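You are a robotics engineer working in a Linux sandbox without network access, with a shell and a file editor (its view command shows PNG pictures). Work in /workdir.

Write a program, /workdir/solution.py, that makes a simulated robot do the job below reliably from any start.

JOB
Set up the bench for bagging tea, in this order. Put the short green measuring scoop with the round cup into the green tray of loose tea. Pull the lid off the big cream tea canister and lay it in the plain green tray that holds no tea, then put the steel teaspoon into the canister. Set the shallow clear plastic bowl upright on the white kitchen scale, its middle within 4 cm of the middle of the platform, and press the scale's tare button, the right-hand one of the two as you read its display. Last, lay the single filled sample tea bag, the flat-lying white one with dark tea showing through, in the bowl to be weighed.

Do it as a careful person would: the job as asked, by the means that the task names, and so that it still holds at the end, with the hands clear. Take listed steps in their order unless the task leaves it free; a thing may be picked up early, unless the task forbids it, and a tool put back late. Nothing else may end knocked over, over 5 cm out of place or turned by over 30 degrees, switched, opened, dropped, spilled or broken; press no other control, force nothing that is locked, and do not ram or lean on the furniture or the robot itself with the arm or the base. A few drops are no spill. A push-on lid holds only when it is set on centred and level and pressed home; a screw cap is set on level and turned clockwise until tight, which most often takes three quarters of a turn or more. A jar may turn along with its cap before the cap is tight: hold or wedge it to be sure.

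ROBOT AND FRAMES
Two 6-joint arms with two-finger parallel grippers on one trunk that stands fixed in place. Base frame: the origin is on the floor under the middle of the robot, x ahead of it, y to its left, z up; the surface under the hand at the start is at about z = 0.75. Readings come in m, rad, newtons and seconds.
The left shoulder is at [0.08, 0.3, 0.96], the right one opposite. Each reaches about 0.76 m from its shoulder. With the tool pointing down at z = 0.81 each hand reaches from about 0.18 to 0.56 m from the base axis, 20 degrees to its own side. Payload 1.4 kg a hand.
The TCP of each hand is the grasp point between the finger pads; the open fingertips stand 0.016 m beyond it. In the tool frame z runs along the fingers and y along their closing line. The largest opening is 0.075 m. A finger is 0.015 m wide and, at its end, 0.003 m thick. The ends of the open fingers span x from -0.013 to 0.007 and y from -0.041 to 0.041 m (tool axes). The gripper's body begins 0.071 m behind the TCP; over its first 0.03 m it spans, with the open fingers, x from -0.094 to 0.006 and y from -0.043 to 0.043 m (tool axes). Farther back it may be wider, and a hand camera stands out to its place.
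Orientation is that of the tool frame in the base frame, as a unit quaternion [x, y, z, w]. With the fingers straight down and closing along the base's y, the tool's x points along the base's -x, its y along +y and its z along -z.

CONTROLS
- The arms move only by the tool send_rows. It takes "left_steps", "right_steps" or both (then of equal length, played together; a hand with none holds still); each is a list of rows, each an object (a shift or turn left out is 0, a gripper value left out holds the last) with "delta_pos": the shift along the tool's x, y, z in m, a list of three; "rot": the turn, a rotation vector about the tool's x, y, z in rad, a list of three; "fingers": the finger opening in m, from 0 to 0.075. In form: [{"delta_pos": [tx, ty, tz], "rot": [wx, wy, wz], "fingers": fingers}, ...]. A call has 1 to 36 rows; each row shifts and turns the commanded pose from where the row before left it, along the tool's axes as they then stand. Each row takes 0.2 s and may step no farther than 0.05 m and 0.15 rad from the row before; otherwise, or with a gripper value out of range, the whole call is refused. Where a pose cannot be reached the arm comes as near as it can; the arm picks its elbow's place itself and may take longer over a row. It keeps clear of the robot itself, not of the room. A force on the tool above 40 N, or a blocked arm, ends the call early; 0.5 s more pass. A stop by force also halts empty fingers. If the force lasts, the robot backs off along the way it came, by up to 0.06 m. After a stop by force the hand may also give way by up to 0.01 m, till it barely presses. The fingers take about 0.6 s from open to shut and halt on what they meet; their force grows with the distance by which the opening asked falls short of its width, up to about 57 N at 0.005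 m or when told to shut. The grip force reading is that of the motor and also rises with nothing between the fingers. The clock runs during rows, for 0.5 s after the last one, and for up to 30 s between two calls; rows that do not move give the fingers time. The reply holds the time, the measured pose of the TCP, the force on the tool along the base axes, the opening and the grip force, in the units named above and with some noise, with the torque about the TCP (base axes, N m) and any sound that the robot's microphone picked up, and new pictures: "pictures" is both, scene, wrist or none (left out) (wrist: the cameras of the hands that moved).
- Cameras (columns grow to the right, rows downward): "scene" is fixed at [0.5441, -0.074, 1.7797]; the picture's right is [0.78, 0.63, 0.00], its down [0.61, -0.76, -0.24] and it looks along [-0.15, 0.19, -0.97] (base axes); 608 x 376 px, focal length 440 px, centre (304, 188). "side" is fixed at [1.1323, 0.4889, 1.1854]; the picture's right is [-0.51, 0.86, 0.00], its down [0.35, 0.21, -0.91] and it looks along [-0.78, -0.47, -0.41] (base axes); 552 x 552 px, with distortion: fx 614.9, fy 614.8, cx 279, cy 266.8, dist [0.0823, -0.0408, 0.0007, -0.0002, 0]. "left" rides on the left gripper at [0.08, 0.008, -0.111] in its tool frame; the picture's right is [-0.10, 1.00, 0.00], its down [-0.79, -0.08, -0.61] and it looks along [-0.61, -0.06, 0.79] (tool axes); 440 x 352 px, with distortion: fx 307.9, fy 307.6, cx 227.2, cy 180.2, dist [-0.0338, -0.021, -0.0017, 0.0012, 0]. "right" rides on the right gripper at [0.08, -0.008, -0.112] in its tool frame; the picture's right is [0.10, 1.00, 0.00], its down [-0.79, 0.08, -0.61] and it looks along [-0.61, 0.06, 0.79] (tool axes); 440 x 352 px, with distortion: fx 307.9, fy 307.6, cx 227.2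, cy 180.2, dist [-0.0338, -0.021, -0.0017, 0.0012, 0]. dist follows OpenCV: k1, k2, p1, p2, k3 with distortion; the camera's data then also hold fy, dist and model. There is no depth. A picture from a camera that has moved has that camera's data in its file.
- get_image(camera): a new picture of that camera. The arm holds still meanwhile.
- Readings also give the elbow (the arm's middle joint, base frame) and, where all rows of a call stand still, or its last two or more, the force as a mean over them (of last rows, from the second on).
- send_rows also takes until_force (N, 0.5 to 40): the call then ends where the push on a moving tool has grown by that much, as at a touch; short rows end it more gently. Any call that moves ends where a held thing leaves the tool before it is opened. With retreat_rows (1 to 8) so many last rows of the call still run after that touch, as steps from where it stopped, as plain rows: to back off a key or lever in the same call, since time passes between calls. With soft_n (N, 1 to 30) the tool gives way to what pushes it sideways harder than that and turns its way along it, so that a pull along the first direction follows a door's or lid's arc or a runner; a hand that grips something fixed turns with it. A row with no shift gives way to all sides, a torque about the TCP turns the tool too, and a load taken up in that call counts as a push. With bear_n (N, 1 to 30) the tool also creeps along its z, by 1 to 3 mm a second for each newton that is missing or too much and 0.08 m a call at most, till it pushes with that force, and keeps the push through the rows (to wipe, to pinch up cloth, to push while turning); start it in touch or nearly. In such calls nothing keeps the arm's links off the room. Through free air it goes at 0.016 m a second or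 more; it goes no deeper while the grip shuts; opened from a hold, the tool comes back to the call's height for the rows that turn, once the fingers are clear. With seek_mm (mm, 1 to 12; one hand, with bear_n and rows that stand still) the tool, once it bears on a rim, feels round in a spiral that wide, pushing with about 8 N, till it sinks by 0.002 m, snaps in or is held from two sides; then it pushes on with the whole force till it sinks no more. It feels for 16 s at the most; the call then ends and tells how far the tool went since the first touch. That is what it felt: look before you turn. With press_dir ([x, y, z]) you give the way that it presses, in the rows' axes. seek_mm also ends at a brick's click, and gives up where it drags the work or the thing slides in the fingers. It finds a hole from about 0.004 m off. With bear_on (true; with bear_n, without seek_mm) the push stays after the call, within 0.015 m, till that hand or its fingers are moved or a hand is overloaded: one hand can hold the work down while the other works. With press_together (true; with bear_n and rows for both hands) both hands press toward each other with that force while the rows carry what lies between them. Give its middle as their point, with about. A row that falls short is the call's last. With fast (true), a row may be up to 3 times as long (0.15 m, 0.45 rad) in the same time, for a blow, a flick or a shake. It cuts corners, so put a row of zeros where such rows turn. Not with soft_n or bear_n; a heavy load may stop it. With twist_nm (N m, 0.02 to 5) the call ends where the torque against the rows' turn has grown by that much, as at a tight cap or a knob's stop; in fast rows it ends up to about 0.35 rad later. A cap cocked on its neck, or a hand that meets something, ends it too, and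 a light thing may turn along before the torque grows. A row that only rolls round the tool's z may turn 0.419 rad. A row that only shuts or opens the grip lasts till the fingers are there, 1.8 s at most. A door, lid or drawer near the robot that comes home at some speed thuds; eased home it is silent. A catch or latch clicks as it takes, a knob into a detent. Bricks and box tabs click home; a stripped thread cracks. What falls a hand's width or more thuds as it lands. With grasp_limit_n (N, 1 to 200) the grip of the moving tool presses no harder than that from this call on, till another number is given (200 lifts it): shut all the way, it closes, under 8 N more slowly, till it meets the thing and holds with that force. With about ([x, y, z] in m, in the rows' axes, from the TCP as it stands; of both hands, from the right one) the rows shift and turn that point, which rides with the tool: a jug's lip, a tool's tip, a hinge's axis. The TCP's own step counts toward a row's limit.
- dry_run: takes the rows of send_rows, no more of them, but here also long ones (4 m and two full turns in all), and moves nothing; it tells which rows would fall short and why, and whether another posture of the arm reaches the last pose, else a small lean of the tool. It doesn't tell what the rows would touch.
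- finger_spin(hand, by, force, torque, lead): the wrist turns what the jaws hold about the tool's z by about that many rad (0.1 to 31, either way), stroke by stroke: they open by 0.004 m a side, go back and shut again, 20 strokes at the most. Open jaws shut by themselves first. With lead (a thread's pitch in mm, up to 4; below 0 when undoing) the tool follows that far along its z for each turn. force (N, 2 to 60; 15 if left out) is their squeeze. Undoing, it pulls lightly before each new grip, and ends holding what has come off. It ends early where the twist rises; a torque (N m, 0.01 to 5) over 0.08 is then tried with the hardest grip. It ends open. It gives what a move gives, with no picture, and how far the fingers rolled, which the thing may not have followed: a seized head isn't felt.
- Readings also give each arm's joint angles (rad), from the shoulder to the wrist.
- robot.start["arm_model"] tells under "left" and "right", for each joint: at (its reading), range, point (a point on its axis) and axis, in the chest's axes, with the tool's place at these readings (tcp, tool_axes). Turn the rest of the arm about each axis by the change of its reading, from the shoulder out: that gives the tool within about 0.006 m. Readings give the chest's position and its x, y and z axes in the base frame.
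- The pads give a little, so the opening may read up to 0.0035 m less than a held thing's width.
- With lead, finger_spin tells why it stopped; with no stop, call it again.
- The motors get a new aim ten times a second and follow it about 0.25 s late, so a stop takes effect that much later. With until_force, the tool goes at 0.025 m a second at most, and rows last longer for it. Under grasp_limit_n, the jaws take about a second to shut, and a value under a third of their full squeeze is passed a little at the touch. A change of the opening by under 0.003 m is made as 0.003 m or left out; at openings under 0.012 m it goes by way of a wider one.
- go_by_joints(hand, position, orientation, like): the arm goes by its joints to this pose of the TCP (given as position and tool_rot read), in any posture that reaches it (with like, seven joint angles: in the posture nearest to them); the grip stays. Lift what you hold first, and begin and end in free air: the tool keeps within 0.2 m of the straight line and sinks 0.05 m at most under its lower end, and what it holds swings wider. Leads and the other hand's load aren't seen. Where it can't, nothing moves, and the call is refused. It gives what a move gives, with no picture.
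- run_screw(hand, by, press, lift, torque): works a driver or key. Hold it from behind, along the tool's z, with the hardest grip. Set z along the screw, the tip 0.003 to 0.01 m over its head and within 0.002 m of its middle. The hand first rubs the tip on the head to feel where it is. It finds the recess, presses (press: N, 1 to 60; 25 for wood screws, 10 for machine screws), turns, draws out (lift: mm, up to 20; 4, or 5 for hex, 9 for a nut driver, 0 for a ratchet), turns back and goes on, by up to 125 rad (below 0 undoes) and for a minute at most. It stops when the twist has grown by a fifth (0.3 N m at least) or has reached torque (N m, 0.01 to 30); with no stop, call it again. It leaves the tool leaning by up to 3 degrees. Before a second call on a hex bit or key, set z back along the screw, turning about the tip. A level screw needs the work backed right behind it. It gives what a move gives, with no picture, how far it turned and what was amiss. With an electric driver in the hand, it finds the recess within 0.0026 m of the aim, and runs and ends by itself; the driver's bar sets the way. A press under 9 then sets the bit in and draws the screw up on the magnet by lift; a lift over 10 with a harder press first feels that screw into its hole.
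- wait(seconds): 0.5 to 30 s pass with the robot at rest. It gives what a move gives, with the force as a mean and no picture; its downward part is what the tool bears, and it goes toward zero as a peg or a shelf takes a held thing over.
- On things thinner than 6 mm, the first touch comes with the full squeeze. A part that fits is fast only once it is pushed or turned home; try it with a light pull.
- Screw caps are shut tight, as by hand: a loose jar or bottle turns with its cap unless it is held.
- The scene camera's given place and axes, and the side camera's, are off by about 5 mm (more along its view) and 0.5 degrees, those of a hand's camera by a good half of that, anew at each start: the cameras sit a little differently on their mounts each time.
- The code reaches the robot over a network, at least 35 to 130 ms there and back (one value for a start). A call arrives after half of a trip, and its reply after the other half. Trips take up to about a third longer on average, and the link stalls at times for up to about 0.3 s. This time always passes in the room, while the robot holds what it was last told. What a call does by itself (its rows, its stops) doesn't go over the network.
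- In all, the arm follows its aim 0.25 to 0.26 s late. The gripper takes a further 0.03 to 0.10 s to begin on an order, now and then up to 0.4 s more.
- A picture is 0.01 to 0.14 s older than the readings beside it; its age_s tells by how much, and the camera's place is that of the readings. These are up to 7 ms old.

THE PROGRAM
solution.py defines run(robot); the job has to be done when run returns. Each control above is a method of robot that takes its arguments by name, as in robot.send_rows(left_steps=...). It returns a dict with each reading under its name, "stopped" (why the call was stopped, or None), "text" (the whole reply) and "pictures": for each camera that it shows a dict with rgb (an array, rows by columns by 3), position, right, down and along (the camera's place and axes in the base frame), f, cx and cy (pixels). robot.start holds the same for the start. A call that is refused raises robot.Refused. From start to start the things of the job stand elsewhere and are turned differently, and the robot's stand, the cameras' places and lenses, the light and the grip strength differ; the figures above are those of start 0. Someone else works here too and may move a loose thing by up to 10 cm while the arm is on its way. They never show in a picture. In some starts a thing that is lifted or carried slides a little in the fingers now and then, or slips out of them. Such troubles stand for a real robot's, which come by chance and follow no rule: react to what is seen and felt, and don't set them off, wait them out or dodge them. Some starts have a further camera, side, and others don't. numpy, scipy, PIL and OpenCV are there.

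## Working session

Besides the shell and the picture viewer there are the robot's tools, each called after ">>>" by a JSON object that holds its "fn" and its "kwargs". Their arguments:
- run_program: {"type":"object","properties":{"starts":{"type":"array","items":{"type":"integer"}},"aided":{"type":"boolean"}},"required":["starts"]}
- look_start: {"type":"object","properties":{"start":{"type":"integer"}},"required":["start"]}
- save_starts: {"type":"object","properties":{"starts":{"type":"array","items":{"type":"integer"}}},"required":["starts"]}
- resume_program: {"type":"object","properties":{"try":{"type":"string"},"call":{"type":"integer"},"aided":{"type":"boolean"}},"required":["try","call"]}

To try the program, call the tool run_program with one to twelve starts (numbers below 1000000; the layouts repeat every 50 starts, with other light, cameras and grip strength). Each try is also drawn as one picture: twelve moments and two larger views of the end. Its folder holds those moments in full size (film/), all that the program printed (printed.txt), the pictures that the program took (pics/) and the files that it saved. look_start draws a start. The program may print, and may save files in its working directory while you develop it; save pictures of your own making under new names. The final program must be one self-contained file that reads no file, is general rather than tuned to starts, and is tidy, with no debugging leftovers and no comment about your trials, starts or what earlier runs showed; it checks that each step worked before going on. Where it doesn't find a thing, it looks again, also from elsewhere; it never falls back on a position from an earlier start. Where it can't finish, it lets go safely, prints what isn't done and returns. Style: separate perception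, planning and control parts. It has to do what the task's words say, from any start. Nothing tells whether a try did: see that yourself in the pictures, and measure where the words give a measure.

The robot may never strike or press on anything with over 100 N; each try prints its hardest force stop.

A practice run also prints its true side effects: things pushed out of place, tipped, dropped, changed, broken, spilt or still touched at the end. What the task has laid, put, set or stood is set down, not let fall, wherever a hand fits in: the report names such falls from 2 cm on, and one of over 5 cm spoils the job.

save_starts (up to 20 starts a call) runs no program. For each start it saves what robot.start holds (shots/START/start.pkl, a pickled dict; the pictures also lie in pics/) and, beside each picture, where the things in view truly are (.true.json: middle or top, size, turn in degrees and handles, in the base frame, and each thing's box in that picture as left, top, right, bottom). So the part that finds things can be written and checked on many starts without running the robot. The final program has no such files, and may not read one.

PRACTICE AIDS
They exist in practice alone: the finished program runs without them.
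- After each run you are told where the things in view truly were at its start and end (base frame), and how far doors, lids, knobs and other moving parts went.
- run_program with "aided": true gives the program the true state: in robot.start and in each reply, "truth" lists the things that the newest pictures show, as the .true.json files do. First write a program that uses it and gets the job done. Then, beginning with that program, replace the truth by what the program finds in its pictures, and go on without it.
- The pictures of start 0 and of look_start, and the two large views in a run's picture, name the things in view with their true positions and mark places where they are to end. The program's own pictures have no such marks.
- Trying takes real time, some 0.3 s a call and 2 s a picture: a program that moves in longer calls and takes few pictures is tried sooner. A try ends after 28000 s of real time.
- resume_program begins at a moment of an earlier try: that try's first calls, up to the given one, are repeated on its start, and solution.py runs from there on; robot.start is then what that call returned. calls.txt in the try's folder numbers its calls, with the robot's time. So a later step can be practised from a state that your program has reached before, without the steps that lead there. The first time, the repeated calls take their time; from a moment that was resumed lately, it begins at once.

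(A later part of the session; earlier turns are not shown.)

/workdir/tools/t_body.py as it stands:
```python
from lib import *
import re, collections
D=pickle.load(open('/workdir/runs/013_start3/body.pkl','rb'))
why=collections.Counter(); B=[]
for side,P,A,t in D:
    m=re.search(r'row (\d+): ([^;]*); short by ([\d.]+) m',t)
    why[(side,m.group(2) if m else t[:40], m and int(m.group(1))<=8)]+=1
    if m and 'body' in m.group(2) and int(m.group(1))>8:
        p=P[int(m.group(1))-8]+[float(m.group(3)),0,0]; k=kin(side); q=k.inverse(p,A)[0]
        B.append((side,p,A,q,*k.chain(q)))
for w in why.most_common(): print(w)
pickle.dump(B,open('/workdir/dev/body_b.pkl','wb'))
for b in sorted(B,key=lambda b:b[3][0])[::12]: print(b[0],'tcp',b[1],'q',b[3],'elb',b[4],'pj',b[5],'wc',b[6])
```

>>> {"fn": "run_program", "kwargs": {"starts": [3]}}

```text
start 3: the program ran to its end; ended at 32 s after 180 calls; force stops 0; side effects: none; picture: runs/013_start3/film.png
truly, at the start (base frame, m): measuring scoop middle [0.585, 0.228, 0.767], turned -123.0 degrees; tea tray middle [0.602, 0.07, 0.78], turned -88.0 degrees; stock canister middle [0.345, 0.241, 0.8], turned 88.0 degrees; spare tray top [0.591, 0.236, 0.754], turned -87.0 degrees; teaspoon middle [0.35, -0.1, 0.757], turned 0.0 degrees; weighing bowl middle [0.37, 0.05, 0.769], turned -90.0 degrees; scale platform top [0.529, -0.114, 0.782], turned -90.0 degrees; tare button middle [0.439, -0.101, 0.772], slid to -0.0 (shut 0.0, open 0.002); sample tea bag middle [0.34, -0.25, 0.757], turned -90.0 degrees; lid middle [0.345, 0.241, 0.858], turned 88.0 degrees; filled tea bag middle [0.503, 0.373, 0.825], turned -89.0 degrees; empty tea bag middle [0.467, -0.258, 0.754]; empty tea bag middle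 [0.477, -0.256, 0.758]; empty tea bag middle [0.476, -0.252, 0.756]; empty tea bag middle [0.487, -0.266, 0.757]; empty tea bag middle [0.484, -0.262, 0.756]
truly, at the end (base frame, m): measuring scoop middle [0.585, 0.228, 0.767], turned -123.0 degrees; tea tray middle [0.602, 0.07, 0.78], turned -88.0 degrees; stock canister middle [0.345, 0.241, 0.8], turned 88.0 degrees; spare tray top [0.591, 0.236, 0.754], turned -87.0 degrees; teaspoon middle [0.35, -0.1, 0.757], turned 0.0 degrees; weighing bowl middle [0.37, 0.05, 0.769], turned -90.0 degrees; scale platform top [0.529, -0.114, 0.782], turned -90.0 degrees; tare button middle [0.439, -0.101, 0.772], slid to -0.0 (shut 0.0, open 0.002); sample tea bag middle [0.34, -0.25, 0.757], turned -90.0 degrees; lid middle [0.345, 0.241, 0.858], turned 88.0 degrees; filled tea bag middle [0.51, 0.45, 0.825], turned -89.0 degrees; empty tea bag middle [0.467, -0.258, 0.754]; empty tea bag middle [0.477, -0.256, 0.758]; filled tea bag middle [0.517, 0.524, 0.826], turned -89.0 degrees; empty tea bag middle [0.476, -0.252, 0.756]; empty tea bag middle [0.484, -0.262, 0.756]
truly, parts that move: tare button slides from 0 (shut) to 2 (open) mm: -0 at the start, -0 to -0 on the way, -0 at the end; power button slides from 0 (shut) to 2 (open) mm: -0 at the start, -0 to -0 on the way, -0 at the end
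```

```bash
cd /workdir/tools && sed -i "s#012_start0#013_start3#" t_body.py && python3 t_body.py | head -5 && python3 t_body2.py | sed -n '/^----$/,$p' | head -3;  python3 t_body2.py | head -1
```

```text
(('left', "the arm would meet the robot's body", False), 90)
(('left', 'every row is in reach', None), 35)
(('right', "the arm would meet the robot's body", False), 29)
(('right', 'every row is in reach', None), 10)
(('left', 'joint 6 at its end (1 is at the shoulder)', False), 4)
----
[0.06  0.3   0.919]
[0.172, 0.88, 0.11, 0.98, 0.09, 1.04] [-0.098 -0.059 -0.024 -0.003 -0.003 -0.     0.002]
[ 0.162  0.876 -0.029  0.045  0.035  0.011  0.02 ] [-0.028 -0.024 -0.01   0.     0.018  0.081  0.092]
```

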